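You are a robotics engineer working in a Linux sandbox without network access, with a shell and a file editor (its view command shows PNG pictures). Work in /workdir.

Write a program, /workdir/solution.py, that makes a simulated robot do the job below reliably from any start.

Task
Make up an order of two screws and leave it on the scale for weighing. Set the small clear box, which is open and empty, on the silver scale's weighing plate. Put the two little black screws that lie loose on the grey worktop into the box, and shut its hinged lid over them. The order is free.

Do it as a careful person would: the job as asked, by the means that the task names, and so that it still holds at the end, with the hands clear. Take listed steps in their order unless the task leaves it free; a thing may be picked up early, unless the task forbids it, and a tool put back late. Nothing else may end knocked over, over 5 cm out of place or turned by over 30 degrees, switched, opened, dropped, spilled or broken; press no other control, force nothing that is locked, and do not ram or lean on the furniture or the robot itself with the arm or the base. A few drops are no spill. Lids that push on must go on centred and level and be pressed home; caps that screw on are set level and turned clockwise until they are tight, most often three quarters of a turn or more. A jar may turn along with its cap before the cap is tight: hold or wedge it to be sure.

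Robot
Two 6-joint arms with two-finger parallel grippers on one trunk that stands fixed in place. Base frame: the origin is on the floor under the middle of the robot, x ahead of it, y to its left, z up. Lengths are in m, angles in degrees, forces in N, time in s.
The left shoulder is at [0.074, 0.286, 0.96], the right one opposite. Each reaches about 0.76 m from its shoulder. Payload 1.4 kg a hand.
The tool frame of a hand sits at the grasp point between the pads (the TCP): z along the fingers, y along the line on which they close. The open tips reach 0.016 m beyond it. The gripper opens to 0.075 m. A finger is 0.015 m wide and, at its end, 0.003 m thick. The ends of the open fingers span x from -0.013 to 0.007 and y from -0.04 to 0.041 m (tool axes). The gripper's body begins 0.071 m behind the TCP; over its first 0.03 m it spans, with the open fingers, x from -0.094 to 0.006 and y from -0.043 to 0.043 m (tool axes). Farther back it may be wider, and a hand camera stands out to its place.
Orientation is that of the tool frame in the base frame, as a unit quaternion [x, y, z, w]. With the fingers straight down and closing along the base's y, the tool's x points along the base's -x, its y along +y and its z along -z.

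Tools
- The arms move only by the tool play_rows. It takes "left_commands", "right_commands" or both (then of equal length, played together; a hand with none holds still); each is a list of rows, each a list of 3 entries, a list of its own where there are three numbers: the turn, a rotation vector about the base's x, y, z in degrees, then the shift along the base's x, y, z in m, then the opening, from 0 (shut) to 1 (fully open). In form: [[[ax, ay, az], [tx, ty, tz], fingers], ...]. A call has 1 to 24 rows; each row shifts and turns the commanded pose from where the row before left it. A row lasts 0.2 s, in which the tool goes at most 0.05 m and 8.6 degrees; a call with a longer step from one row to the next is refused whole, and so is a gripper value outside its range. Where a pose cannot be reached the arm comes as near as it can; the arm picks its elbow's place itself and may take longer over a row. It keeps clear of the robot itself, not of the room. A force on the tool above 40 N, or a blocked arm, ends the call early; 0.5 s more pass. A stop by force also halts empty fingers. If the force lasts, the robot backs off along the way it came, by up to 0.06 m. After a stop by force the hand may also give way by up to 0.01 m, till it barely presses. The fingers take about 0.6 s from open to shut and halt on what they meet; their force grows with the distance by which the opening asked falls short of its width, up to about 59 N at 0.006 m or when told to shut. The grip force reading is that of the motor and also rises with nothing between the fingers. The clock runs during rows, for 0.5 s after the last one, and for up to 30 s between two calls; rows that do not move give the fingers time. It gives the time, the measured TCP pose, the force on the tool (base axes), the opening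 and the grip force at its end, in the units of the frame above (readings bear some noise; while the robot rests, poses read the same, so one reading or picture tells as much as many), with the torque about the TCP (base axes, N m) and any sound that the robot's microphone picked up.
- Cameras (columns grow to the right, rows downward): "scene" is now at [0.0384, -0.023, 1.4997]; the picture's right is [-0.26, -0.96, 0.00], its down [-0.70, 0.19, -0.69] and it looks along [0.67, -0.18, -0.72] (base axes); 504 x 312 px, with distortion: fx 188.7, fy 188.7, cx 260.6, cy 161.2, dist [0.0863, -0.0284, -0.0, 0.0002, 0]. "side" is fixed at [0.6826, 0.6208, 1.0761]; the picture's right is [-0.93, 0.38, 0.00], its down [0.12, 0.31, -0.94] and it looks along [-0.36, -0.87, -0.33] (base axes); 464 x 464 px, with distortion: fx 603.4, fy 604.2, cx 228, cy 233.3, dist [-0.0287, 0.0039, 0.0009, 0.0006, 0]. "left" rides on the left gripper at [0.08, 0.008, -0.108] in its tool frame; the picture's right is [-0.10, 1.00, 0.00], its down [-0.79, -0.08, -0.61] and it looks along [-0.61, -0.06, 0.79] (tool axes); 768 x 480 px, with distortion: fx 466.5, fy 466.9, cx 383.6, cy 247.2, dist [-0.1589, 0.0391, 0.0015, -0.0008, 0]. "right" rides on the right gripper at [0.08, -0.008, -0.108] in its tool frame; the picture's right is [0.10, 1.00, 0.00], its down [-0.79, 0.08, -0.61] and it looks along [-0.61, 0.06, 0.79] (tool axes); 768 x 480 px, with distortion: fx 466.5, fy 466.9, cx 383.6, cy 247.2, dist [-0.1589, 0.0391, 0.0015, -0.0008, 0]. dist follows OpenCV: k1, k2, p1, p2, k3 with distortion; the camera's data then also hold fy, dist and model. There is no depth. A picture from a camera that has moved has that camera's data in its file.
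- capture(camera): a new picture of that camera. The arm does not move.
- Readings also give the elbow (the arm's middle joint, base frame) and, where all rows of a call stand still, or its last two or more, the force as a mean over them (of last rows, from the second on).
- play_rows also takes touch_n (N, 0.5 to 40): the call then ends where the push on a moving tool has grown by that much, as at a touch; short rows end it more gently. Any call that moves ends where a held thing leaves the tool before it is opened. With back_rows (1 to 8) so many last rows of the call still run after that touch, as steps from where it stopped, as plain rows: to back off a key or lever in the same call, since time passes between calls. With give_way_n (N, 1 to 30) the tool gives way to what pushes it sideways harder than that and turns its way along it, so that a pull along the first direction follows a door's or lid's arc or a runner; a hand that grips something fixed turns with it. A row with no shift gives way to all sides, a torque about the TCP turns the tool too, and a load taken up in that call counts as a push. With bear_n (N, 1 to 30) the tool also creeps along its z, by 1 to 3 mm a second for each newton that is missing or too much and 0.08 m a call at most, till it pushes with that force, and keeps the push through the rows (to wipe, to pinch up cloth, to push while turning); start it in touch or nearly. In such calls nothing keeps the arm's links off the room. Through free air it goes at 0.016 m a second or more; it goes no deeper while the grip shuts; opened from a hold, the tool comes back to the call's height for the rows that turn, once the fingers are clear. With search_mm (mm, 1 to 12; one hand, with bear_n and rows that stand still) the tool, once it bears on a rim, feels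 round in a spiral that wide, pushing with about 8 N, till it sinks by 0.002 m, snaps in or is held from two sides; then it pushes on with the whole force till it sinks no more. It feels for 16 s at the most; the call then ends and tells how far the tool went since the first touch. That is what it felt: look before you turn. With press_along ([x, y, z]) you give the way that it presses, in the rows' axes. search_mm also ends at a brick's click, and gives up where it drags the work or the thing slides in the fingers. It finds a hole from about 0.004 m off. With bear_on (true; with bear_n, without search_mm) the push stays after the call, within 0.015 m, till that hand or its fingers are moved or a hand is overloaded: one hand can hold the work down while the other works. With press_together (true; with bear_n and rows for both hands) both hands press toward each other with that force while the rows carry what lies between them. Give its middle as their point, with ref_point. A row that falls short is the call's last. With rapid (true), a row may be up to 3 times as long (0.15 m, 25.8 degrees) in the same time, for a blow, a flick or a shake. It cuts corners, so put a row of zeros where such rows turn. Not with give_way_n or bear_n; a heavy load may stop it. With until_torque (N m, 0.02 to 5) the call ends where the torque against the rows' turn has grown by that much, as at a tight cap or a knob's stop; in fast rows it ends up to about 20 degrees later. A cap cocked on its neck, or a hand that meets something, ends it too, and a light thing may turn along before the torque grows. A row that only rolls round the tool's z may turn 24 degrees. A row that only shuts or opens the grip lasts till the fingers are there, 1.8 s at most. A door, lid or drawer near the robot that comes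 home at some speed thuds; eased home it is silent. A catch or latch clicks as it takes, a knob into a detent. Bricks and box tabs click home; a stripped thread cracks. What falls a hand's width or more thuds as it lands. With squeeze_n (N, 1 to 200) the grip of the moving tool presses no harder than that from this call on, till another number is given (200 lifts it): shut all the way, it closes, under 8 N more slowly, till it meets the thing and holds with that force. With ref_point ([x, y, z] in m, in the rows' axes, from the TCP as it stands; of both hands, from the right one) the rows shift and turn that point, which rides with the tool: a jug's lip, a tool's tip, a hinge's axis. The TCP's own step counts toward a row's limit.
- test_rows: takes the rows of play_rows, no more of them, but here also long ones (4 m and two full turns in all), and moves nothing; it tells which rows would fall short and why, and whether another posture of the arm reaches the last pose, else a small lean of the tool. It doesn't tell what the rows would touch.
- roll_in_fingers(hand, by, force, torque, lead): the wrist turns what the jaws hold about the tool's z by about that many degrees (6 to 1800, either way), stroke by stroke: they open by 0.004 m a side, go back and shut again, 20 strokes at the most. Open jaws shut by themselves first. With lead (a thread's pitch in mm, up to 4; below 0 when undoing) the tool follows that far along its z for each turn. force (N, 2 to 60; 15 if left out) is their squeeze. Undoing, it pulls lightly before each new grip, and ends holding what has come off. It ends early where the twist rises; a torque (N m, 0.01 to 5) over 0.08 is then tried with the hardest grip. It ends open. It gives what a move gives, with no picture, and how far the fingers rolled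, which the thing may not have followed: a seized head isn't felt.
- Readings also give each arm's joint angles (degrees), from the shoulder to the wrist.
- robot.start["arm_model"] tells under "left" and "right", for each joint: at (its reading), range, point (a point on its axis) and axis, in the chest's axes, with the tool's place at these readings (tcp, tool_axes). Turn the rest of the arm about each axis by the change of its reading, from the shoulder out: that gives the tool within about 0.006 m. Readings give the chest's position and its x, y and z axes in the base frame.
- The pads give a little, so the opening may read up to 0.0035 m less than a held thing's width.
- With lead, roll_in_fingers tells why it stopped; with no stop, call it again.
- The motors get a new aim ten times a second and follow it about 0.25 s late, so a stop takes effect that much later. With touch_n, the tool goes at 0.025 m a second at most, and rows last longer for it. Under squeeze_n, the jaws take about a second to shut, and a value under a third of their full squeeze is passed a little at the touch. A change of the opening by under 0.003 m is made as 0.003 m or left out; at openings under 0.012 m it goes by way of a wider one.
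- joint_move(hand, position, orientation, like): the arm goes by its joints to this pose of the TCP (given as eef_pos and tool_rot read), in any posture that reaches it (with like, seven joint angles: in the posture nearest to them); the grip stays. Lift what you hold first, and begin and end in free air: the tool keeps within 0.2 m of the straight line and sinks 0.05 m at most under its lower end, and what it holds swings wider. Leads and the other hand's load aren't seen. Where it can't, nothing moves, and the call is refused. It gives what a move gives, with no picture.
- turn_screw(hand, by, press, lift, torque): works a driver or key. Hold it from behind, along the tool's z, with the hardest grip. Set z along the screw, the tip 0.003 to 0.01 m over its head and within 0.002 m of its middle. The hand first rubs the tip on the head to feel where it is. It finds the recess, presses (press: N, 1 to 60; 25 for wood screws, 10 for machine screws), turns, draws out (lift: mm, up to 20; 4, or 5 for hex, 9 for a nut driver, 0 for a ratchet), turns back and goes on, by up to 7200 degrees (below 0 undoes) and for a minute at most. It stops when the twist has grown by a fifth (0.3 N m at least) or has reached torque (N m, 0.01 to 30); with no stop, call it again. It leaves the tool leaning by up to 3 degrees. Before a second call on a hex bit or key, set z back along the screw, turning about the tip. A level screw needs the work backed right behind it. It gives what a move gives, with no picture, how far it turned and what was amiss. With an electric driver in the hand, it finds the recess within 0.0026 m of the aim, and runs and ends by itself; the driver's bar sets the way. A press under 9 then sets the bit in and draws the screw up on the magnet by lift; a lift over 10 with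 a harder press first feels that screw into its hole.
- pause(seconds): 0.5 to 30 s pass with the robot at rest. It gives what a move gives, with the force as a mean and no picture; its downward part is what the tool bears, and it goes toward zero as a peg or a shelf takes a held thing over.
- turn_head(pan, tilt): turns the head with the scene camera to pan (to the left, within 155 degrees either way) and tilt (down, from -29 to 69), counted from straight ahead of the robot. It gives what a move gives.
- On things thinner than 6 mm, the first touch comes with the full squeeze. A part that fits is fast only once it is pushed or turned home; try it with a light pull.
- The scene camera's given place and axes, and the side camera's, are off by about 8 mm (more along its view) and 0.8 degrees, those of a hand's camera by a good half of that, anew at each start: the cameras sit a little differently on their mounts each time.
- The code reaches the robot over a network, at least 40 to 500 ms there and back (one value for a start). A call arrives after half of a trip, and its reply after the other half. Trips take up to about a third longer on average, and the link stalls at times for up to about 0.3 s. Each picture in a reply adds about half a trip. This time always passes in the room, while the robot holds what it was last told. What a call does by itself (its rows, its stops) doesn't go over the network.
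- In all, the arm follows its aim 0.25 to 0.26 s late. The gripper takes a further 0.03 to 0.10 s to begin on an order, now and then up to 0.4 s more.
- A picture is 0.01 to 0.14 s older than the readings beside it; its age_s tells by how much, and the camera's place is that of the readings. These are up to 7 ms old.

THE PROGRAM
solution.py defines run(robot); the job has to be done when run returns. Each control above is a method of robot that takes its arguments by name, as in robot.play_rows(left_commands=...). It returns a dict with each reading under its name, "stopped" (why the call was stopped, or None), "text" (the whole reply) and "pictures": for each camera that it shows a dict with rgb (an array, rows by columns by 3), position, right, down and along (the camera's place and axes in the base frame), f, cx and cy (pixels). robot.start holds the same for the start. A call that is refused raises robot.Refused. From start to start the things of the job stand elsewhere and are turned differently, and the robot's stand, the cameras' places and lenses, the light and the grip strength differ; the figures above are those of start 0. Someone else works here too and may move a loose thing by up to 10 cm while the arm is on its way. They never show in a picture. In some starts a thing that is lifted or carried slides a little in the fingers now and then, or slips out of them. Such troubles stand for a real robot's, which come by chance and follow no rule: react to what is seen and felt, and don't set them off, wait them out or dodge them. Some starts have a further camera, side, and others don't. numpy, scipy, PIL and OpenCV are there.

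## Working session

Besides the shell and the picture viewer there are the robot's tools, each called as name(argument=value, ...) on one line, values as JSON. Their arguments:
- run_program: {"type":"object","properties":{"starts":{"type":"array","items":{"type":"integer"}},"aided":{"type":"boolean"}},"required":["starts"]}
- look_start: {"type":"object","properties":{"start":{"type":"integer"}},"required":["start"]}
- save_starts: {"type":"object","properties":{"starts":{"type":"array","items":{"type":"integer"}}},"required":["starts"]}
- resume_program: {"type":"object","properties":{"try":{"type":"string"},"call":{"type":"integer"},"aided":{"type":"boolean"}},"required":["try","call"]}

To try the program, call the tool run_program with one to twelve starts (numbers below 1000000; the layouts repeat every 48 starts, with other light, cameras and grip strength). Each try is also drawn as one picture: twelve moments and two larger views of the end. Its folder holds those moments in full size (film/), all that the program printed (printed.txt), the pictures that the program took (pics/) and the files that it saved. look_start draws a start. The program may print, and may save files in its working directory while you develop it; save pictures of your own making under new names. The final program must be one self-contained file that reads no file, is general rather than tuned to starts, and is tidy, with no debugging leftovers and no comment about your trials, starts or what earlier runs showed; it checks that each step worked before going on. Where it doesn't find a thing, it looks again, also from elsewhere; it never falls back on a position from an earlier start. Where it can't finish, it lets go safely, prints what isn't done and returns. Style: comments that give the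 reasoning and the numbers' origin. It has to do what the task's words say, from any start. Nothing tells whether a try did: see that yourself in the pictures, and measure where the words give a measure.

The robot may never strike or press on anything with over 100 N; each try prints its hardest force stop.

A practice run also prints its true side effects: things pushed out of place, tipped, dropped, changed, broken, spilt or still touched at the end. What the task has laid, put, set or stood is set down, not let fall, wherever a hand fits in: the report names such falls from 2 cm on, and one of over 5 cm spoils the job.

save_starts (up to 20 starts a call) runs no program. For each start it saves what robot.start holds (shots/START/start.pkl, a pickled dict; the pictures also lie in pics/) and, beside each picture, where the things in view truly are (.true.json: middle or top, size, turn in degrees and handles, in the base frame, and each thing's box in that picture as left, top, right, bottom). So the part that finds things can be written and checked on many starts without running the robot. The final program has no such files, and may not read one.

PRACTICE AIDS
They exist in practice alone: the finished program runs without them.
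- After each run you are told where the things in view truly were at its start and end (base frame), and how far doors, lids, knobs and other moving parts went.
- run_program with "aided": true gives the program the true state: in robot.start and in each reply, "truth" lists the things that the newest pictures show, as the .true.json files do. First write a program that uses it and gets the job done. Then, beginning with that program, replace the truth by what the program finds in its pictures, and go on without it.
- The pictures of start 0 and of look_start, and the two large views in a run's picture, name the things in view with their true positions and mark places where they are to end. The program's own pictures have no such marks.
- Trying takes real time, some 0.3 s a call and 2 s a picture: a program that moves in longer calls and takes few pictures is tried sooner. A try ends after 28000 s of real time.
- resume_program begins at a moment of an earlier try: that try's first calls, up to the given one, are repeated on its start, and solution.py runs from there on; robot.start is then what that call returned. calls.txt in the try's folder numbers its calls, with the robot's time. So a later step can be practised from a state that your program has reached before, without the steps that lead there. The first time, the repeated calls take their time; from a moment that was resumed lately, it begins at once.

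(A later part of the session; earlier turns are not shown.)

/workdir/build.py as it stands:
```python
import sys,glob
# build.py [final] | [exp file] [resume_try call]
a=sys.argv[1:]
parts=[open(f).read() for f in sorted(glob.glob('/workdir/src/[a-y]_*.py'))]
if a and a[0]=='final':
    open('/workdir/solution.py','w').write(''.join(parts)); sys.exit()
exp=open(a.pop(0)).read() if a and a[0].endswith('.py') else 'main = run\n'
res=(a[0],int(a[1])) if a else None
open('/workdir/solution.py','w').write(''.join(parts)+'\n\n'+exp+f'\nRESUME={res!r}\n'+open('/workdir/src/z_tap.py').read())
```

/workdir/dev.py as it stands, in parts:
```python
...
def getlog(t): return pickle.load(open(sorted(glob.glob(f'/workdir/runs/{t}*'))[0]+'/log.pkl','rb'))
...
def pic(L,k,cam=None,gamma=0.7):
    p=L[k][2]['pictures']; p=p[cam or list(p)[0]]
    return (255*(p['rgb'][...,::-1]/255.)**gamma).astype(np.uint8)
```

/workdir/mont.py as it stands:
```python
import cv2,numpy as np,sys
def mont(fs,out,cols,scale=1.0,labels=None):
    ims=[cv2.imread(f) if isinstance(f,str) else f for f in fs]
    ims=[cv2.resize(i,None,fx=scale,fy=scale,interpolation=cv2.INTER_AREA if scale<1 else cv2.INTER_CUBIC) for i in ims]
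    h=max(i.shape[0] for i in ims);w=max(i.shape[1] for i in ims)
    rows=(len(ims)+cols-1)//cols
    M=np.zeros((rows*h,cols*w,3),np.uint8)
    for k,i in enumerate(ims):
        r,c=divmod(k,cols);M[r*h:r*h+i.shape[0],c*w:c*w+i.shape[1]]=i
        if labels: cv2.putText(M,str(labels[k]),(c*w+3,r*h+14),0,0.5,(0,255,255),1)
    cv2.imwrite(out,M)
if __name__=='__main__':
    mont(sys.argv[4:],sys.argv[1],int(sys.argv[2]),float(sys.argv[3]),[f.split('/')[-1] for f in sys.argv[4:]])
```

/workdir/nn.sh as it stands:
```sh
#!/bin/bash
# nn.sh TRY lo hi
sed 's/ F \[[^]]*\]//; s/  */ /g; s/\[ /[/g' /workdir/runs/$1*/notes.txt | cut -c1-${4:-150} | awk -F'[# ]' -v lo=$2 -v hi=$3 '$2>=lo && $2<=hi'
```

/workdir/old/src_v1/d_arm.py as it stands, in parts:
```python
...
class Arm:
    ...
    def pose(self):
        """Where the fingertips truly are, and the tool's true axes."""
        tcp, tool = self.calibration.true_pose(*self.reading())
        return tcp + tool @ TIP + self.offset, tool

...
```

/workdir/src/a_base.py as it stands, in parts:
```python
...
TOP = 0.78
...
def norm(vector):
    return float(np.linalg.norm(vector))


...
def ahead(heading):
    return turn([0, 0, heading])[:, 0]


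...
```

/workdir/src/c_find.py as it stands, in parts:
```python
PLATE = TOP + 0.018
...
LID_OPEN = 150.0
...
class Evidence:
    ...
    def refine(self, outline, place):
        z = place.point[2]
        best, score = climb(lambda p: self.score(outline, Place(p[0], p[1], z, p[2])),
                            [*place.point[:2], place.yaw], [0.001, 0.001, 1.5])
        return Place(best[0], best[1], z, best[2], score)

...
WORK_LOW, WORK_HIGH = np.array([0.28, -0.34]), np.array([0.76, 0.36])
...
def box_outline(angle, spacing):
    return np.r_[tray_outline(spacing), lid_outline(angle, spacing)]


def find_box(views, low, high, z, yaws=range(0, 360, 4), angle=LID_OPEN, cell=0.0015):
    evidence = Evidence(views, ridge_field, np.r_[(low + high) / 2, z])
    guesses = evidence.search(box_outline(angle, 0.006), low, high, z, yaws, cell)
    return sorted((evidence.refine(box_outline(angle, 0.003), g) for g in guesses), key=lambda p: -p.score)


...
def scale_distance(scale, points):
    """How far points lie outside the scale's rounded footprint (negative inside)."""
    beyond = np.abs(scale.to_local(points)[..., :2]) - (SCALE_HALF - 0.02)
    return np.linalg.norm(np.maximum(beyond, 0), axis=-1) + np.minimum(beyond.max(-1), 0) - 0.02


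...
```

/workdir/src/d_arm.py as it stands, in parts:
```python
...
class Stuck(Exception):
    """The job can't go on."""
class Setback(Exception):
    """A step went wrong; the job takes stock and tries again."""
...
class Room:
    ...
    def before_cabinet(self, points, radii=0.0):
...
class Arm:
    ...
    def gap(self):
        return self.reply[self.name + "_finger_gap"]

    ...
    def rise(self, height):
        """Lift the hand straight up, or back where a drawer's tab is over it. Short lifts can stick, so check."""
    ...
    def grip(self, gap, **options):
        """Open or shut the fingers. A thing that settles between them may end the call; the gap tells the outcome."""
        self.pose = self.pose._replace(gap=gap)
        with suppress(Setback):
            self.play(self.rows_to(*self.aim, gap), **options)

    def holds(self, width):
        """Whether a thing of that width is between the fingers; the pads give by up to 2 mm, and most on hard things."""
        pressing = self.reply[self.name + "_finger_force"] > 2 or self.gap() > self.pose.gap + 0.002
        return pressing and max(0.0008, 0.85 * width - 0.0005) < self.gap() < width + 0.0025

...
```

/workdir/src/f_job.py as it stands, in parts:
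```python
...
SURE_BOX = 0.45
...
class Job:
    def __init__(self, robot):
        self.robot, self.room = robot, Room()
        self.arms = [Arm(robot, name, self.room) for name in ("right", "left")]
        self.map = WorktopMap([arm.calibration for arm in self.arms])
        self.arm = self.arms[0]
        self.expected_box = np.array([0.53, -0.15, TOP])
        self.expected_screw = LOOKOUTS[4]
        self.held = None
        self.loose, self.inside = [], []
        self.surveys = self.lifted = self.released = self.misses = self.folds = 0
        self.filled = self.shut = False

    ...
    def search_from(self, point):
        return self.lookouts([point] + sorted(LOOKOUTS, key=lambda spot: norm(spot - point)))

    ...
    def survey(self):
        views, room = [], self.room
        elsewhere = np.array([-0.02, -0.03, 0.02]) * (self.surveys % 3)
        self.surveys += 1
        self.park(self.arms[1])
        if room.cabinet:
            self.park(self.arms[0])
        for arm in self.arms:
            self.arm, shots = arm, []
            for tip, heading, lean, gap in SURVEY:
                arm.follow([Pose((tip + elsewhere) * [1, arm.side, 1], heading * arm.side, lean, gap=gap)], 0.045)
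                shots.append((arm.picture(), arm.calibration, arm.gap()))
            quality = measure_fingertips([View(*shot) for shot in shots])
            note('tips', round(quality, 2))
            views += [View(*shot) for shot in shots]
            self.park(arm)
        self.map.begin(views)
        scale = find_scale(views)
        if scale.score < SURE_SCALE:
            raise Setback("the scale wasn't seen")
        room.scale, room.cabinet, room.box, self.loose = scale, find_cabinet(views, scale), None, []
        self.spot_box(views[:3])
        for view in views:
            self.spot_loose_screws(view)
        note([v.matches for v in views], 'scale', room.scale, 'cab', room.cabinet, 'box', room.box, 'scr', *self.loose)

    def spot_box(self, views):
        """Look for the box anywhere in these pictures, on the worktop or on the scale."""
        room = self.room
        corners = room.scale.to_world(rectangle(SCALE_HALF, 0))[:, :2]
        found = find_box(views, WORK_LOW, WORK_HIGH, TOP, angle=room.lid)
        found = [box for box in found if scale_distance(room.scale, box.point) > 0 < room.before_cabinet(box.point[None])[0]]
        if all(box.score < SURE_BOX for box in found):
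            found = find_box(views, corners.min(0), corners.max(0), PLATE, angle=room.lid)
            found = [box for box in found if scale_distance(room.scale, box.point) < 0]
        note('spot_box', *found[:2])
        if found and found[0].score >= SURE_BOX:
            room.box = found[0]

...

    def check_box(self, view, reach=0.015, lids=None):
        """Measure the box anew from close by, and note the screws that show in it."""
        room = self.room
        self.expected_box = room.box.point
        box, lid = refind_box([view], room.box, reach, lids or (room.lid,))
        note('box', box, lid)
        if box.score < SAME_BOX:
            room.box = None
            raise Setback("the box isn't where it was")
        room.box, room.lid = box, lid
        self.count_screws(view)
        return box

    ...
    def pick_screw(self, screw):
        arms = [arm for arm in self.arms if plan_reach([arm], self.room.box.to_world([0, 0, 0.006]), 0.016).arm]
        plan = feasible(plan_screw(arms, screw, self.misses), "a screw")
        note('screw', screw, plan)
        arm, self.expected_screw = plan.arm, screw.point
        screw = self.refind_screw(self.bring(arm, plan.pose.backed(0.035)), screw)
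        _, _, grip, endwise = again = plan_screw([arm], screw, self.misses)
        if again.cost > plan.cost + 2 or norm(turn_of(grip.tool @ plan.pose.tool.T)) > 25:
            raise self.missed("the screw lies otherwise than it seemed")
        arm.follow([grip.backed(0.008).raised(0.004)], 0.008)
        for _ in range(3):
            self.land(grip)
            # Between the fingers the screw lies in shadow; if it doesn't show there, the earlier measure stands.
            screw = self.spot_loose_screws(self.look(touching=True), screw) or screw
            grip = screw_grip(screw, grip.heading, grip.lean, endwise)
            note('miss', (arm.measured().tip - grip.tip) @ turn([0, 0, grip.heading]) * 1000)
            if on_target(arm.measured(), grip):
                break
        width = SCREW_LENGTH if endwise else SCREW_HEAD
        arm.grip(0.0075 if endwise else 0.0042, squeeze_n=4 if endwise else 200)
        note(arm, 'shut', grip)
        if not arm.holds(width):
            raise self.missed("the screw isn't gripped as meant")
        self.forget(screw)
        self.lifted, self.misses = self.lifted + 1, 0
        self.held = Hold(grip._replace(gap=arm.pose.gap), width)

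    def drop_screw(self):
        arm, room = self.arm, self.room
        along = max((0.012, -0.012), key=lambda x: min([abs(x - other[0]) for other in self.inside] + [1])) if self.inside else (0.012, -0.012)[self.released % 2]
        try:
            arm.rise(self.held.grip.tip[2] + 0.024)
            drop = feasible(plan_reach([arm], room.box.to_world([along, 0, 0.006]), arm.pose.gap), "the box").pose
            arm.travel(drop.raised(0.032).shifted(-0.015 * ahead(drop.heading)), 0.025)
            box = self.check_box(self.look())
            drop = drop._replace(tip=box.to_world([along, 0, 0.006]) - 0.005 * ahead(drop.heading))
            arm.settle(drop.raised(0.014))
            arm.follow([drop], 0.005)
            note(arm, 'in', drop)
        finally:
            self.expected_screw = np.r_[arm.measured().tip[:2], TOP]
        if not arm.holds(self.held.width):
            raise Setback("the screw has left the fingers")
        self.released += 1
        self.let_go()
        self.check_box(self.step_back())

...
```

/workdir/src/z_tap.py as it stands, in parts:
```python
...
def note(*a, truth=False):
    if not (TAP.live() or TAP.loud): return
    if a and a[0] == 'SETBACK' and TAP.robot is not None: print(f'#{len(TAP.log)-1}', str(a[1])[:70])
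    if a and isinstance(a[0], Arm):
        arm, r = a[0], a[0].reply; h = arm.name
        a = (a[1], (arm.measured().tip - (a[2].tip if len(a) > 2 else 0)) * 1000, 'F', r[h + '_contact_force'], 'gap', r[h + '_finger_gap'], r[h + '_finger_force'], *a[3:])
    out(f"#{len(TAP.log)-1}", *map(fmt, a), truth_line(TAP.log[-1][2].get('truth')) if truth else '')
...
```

```bash
cd /workdir && python3 - <<'E'
exec(open('/workdir/dev.py').read())
A=getlog('042_start53'); B=getlog('042_start54'); C=getlog('042_start62')
for L,h,ks in((B,'left',range(57,69)),(C,'right',range(36,43))):
  for k in ks:
    n,kw,r=L[k]
    if n!='capture': print(k,len(kw.get(h+'_commands',[])),kw.get('squeeze_n'),r[h+'_eef_pos'],r[h+'_contact_force'],r[h+'_finger_gap'],r[h+'_finger_force'],r.get('heard'))
mont([pic(A,k) for k in (17,21,37)]+[pic(B,64),pic(B,68),pic(C,38)],'/workdir/v/a.png',3,0.75,[17,21,37,64,68,38])
E
./nn.sh 042_start62 62 85 120 | grep -v "hop\|inside"
```

```text
58 3 None [0.4089, 0.2962, 0.8082] [-1.7, 0.3, 1.3] 0.0241 0.1 None
59 6 None [0.4065, 0.2957, 0.7962] [2.0, -0.4, 6.3] 0.0241 0.0 None
61 5 None [0.4066, 0.2973, 0.7959] [1.0, -0.2, 7.0] 0.0241 0.0 None
63 5 None [0.407, 0.2982, 0.796] [0.8, 0.2, 6.8] 0.0241 0.1 None
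65 1 4 [0.4078, 0.2971, 0.7959] [-2.2, -0.1, 6.5] 0.0122 2.3 None
66 2 None [0.4101, 0.2975, 0.8189] [-0.1, 0.3, -1.6] 0.0081 0.1 None
67 13 None [0.541, 0.0723, 0.8515] [-0.3, 0.2, -0.7] 0.0081 0.1 None
36 6 None [0.4946, -0.2025, 0.7981] [0.9, 1.2, 3.4] 0.0238 0.1 None
37 5 None [0.4915, -0.2037, 0.7977] [-0.7, -0.7, 3.8] 0.0236 0.1 None
39 1 4 [0.4921, -0.2026, 0.798] [-0.6, -1.2, 3.0] 0.0103 32.9 None
40 2 None [0.4892, -0.2038, 0.8157] [1.5, 1.2, -2.4] 0.0106 6.6 None
41 11 None [0.5223, 0.0076, 0.8609] [1.0, 1.1, -0.5] 0.0075 0.0 thud
42 1 200 [0.5222, 0.0079, 0.8607] [1.6, 1.3, 0.9] 0.0125 0.1 None
#62 look l 272 [-0.3 0.7 -1.1] 
#62 box (0.5305,0.0035,-150.4; 0.59) 150.0 
#65 look r 203 [-0.3 -2.1 -0. ] 
#65 box (0.5305,0.0045,-151.1; 0.64) 150.0 
#68 look l 552 [-0.7 1. 0.1] 
#68 screw (0.4961,-0.0321,-75.0; 0.94) <3.0 right [492. -33. 798.] h15 l12 b0 True> 
#72 look r 312 [-3.1 -2.6 -0.5] 
#72 seen (0.4964,-0.0326,-75.0; 0.95) 
#76 look r 179 [-2.5 0.2 0.5] 
#76 miss [2.2 1. 2.8] 
#78 look r 183 [-2.7 0.8 0.9] 
#78 miss [0.8 0.5 2.8] 
#79 shut [1.7 0.7 3.1] gap 0.0107 5.3 
#82 look r 329 [-0.3 -2.5 0.4] 
#82 box (0.5326,0.0056,-151.4; 0.75) 150.0 
#84 in [1.9 -0.7 1.1] gap 0.0106 5.0 
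```

View /workdir/v/a.png

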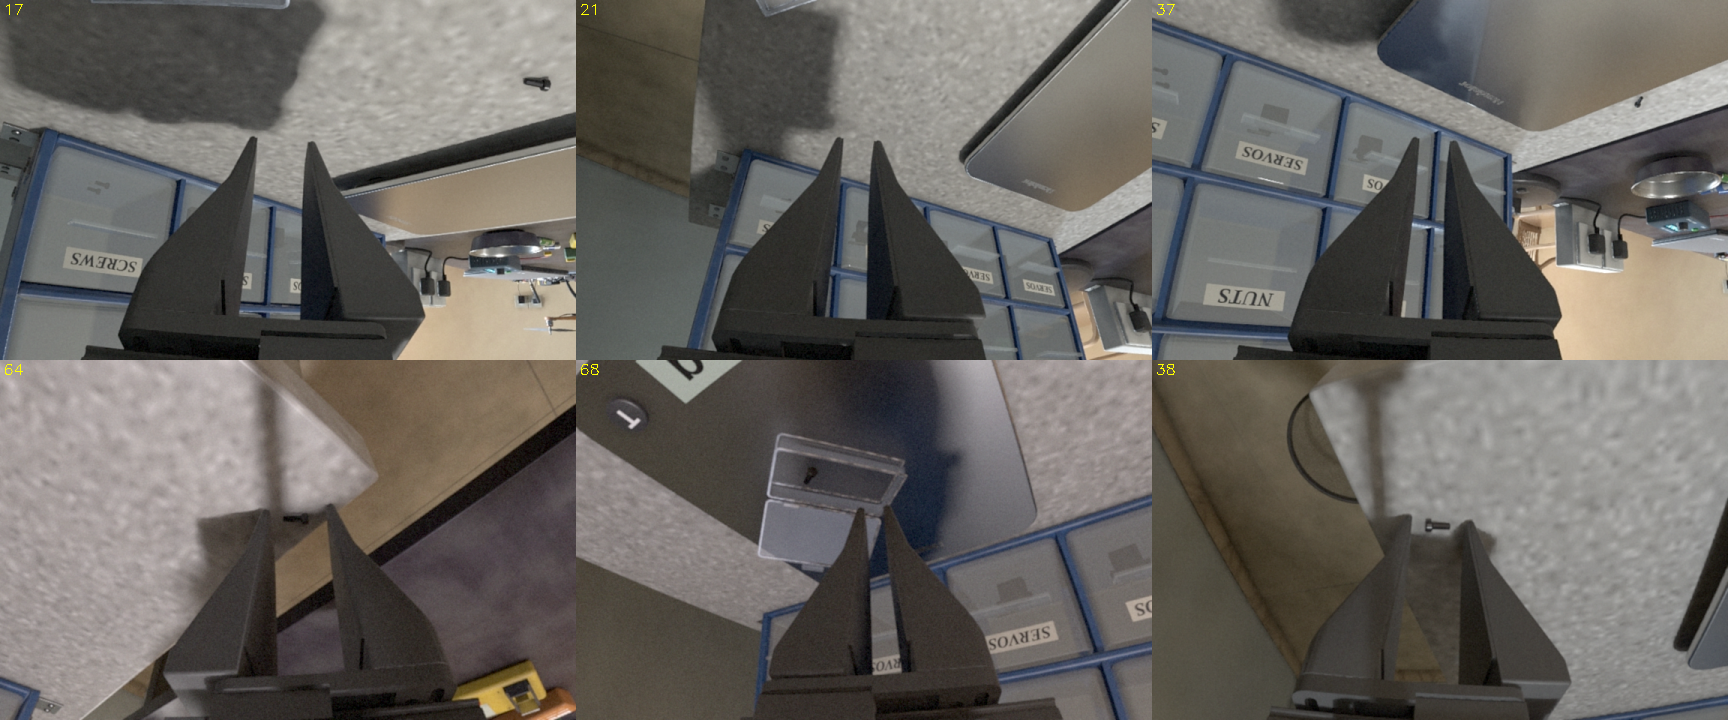

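```bash
cd /workdir && python3 - <<'E'
p='src/f_job.py'; s=open(p).read()
def rep(a,b):
    global s
    assert s.count(a)==1,(a,s.count(a)); s=s.replace(a,b)
rep("self.loose, self.inside = [], []","self.loose, self.inside, self.decoys = [], [], []")
rep('''        self.spot_box(views[:3])
''','''        self.spot_box(views[:3], WORK_LOW, WORK_HIGH)
        if room.box:
            self.expected_box = room.box.point
''')
a=s.index('    def spot_box('); b=s.index('    def check_box(')
s=s[:a]+'''    def spot_box(self, views, low, high):
        """Look for the box between two corners of the floor plan: on the worktop, or else on the scale."""
        room = self.room
        for level in (TOP, PLATE):
            for box in find_box(views, low, high, level, room.lid):
                note('spot_box', box)
                on_level = (scale_distance(room.scale, box.point) < 0) == (level == PLATE)
                doubted = any(norm(box.point - decoy) < 0.02 for decoy in self.decoys)
                if on_level and room.before_cabinet(box.point[None])[0] > 0 and box.score >= SURE_BOX + 0.1 * doubted:
                    room.box = box
                    return

    def seek_box(self):
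        for view in self.search_from(self.expected_box):
            # Seen from farther than this, the room's own edges can pass for the box.
            middle = view.place[:2] + 0.1 * ahead(self.arm.pose.heading)[:2]
            self.spot_box([view], np.maximum(middle - 0.16, WORK_LOW), np.minimum(middle + 0.16, WORK_HIGH))
            if self.room.box:
                return
        raise Stuck("the box wasn't found")

'''+s[b:]
rep('''        self.expected_box = room.box.point
        box, lid = refind_box''','''        box, lid = refind_box''')
rep('''            room.box = None
            raise Setback("the box isn't where it was")
        room.box, room.lid = box, lid
''','''            self.decoys.append(room.box.point)
            room.box = None
            raise Setback("the box isn't where it was")
        room.box, room.lid, self.expected_box = box, lid, box.point
''')
rep('''        arm.grip(0.0075 if endwise else 0.0042, squeeze_n=4 if endwise else 200)
''','''        arm.grip(0.0075 if endwise else 0.0042, squeeze_n=4 if endwise else 200)
        if arm.gap() > width + 0.0003 and endwise:
            arm.grip(0.0075, squeeze_n=9)
''')
rep('''            arm.rise(self.held.grip.tip[2] + 0.024)
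''','''            arm.rise(self.held.grip.tip[2] + 0.024)
            self.check_hold()
''')
rep('''        if not arm.holds(self.held.width):
            raise Setback("the screw has left the fingers")
        self.released''','''        self.check_hold()
        self.released''')
rep('''    def drop_screw(self):''','''    def check_hold(self):
        if not self.arm.holds(self.held.width):
            raise Setback("the screw has left the fingers")

    def drop_screw(self):''')
open(p,'w').write(s)
p='src/c_find.py'; s=open(p).read()
rep('''def find_box(views, low, high, z, yaws=range(0, 360, 4), angle=LID_OPEN, cell=0.0015):''','''def find_box(views, low, high, z, angle):''')
rep("low, high, z, yaws, cell)\n    return sorted((evidence.refine(box_outline(angle, 0.003)","low, high, z, range(0, 360, 4), 0.0015)\n    return sorted((evidence.refine(box_outline(angle, 0.003)")
open(p,'w').write(s)
E
grep -h "spot_box" runs/042*/notes.txt runs/040*/notes.txt | awk '$1=="#15"{print $3}' | sed 's/.*; //' | tr '\n' ' '; grep -h "spot_box" runs/04[02]*/notes.txt | awk '$1!="#15"{print $4}' | tr '\n' ' '; python3 build.py
```

```text
(0.5873,-0.0733,-162.7; (0.5798,-0.0578,22.5; (0.5894,-0.1211,130.8; (0.5816,-0.1178,-155.7; (0.6175,-0.1016,111.4; (0.5171,-0.1226,-75.2; (0.5889,-0.1906,91.5; (0.5070,-0.1445,153.6; (0.6184,-0.0422,70.7; (0.4473,0.0316,-3.3; (0.5388,-0.1750,89.2; (0.5567,-0.1013,-2.6; (0.5972,-0.1132,-160.1; (0.5365,-0.2526,30.1; 0.75) 0.47) 0.10) 0.14) 0.20) 0.16) 0.45) 0.18) 0.14) 0.19) 0.15) 0.46) 0.12) 0.13) 0.19) 0.17) 0.47) 0.11) 0.13) 0.19) 0.17) 0.46) 0.12) 0.12) 0.20) 0.16) 0.49) 0.14) 0.13) 0.22) 0.16) 0.49) 0.16) 0.12) 0.21) 0.17) 0.48) 0.16) 0.12) 0.22) 0.14) 0.47) 0.12) 0.13) 0.21) 0.15) 0.47) 0.13) 0.14) 0.18) 0.14) 0.48) 0.08) 0.12) 0.19) 0.15) 0.48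) 0.14) 0.14) 0.21) 0.17) 0.48) 0.12) 0.14) 0.21) 0.13) 0.47) 0.54) 
```

```bash
cd /workdir && ./nn.sh 040_start127 15 30 170; grep -h "spot_box" runs/042*/notes.txt runs/040*/notes.txt | awk '$1=="#15"{print $4}' | tr '\n' ' '; echo; grep -h " box (" runs/042_start{49,52,54,58,59,61,62,63,64}/notes.txt runs/040*/notes.txt | grep -v scale | awk '{print $4}' | tr -d ')' | sort -n | awk '{a[NR]=$1} END{for(i=1;i<=14;i++) printf a[i]" "; print "median",a[int(NR/2)],NR}'
```

```text
#15 spot_box (0.5567,-0.1013,-2.6; 0.51) (0.5565,-0.1012,177.2; 0.46) 
#15 [694, 441, 896, 895, 538, 1186] scale (0.5681,0.0543,-1.4; 0.55) cab (0.6846,-0.0060,-0.4; 0.00) box (0.5567,-0.1013,-2.6; 0.51) scr (0.6091,-0.1290,-95.0; 0.96) (0.5
#15 stand (0.5737,0.0402,30.0; 0.00) carry <0.8 right [553. -118. 786.] h-3 l34 b0 0.0018> 
#17 look r 96 [0.2 -0.5 0.2] 
#17 box (0.5569,-0.1011,-2.8; 0.50) 150.0 
#21 look r 89 [-0.4 0.8 -0.5] 
#21 box (0.5595,-0.1012,-1.4; 0.25) 150.0 
#21 SETBACK the box isn't where it was 
#24 look r 327 [-0.4 0.6 0.4] 
#24 spot_box (0.5568,-0.0996,177.6; 0.75) (0.5568,-0.0996,-2.3; 0.52) 
#24 stand (0.5741,0.0542,-150.0; 0.00) carry <1.1 right [554. -83. 786.] h-2 l40 b0 0.0018> 
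#26 look r 123 [0.6 -0.5 0.1] 
#26 box (0.5578,-0.0996,178.1; 0.59) 150.0 
#29 look r 87 [-0. 1.5 -0.3] 
#29 box (0.5545,-0.0992,179.2; 0.59) 150.0 
#30 down [-0.6 0.5 -1.1] gap 0.0201 0.0 
0.67) 0.61) 0.62) 0.67) 0.59) 0.71) 0.61) 0.67) 0.53) 0.70) 0.71) 0.51) 0.63) 0.72) 
0.17 0.25 0.43 0.44 0.44 0.46 0.47 0.47 0.48 0.49 0.49 0.50 0.50 0.50 median 0.62 119
```

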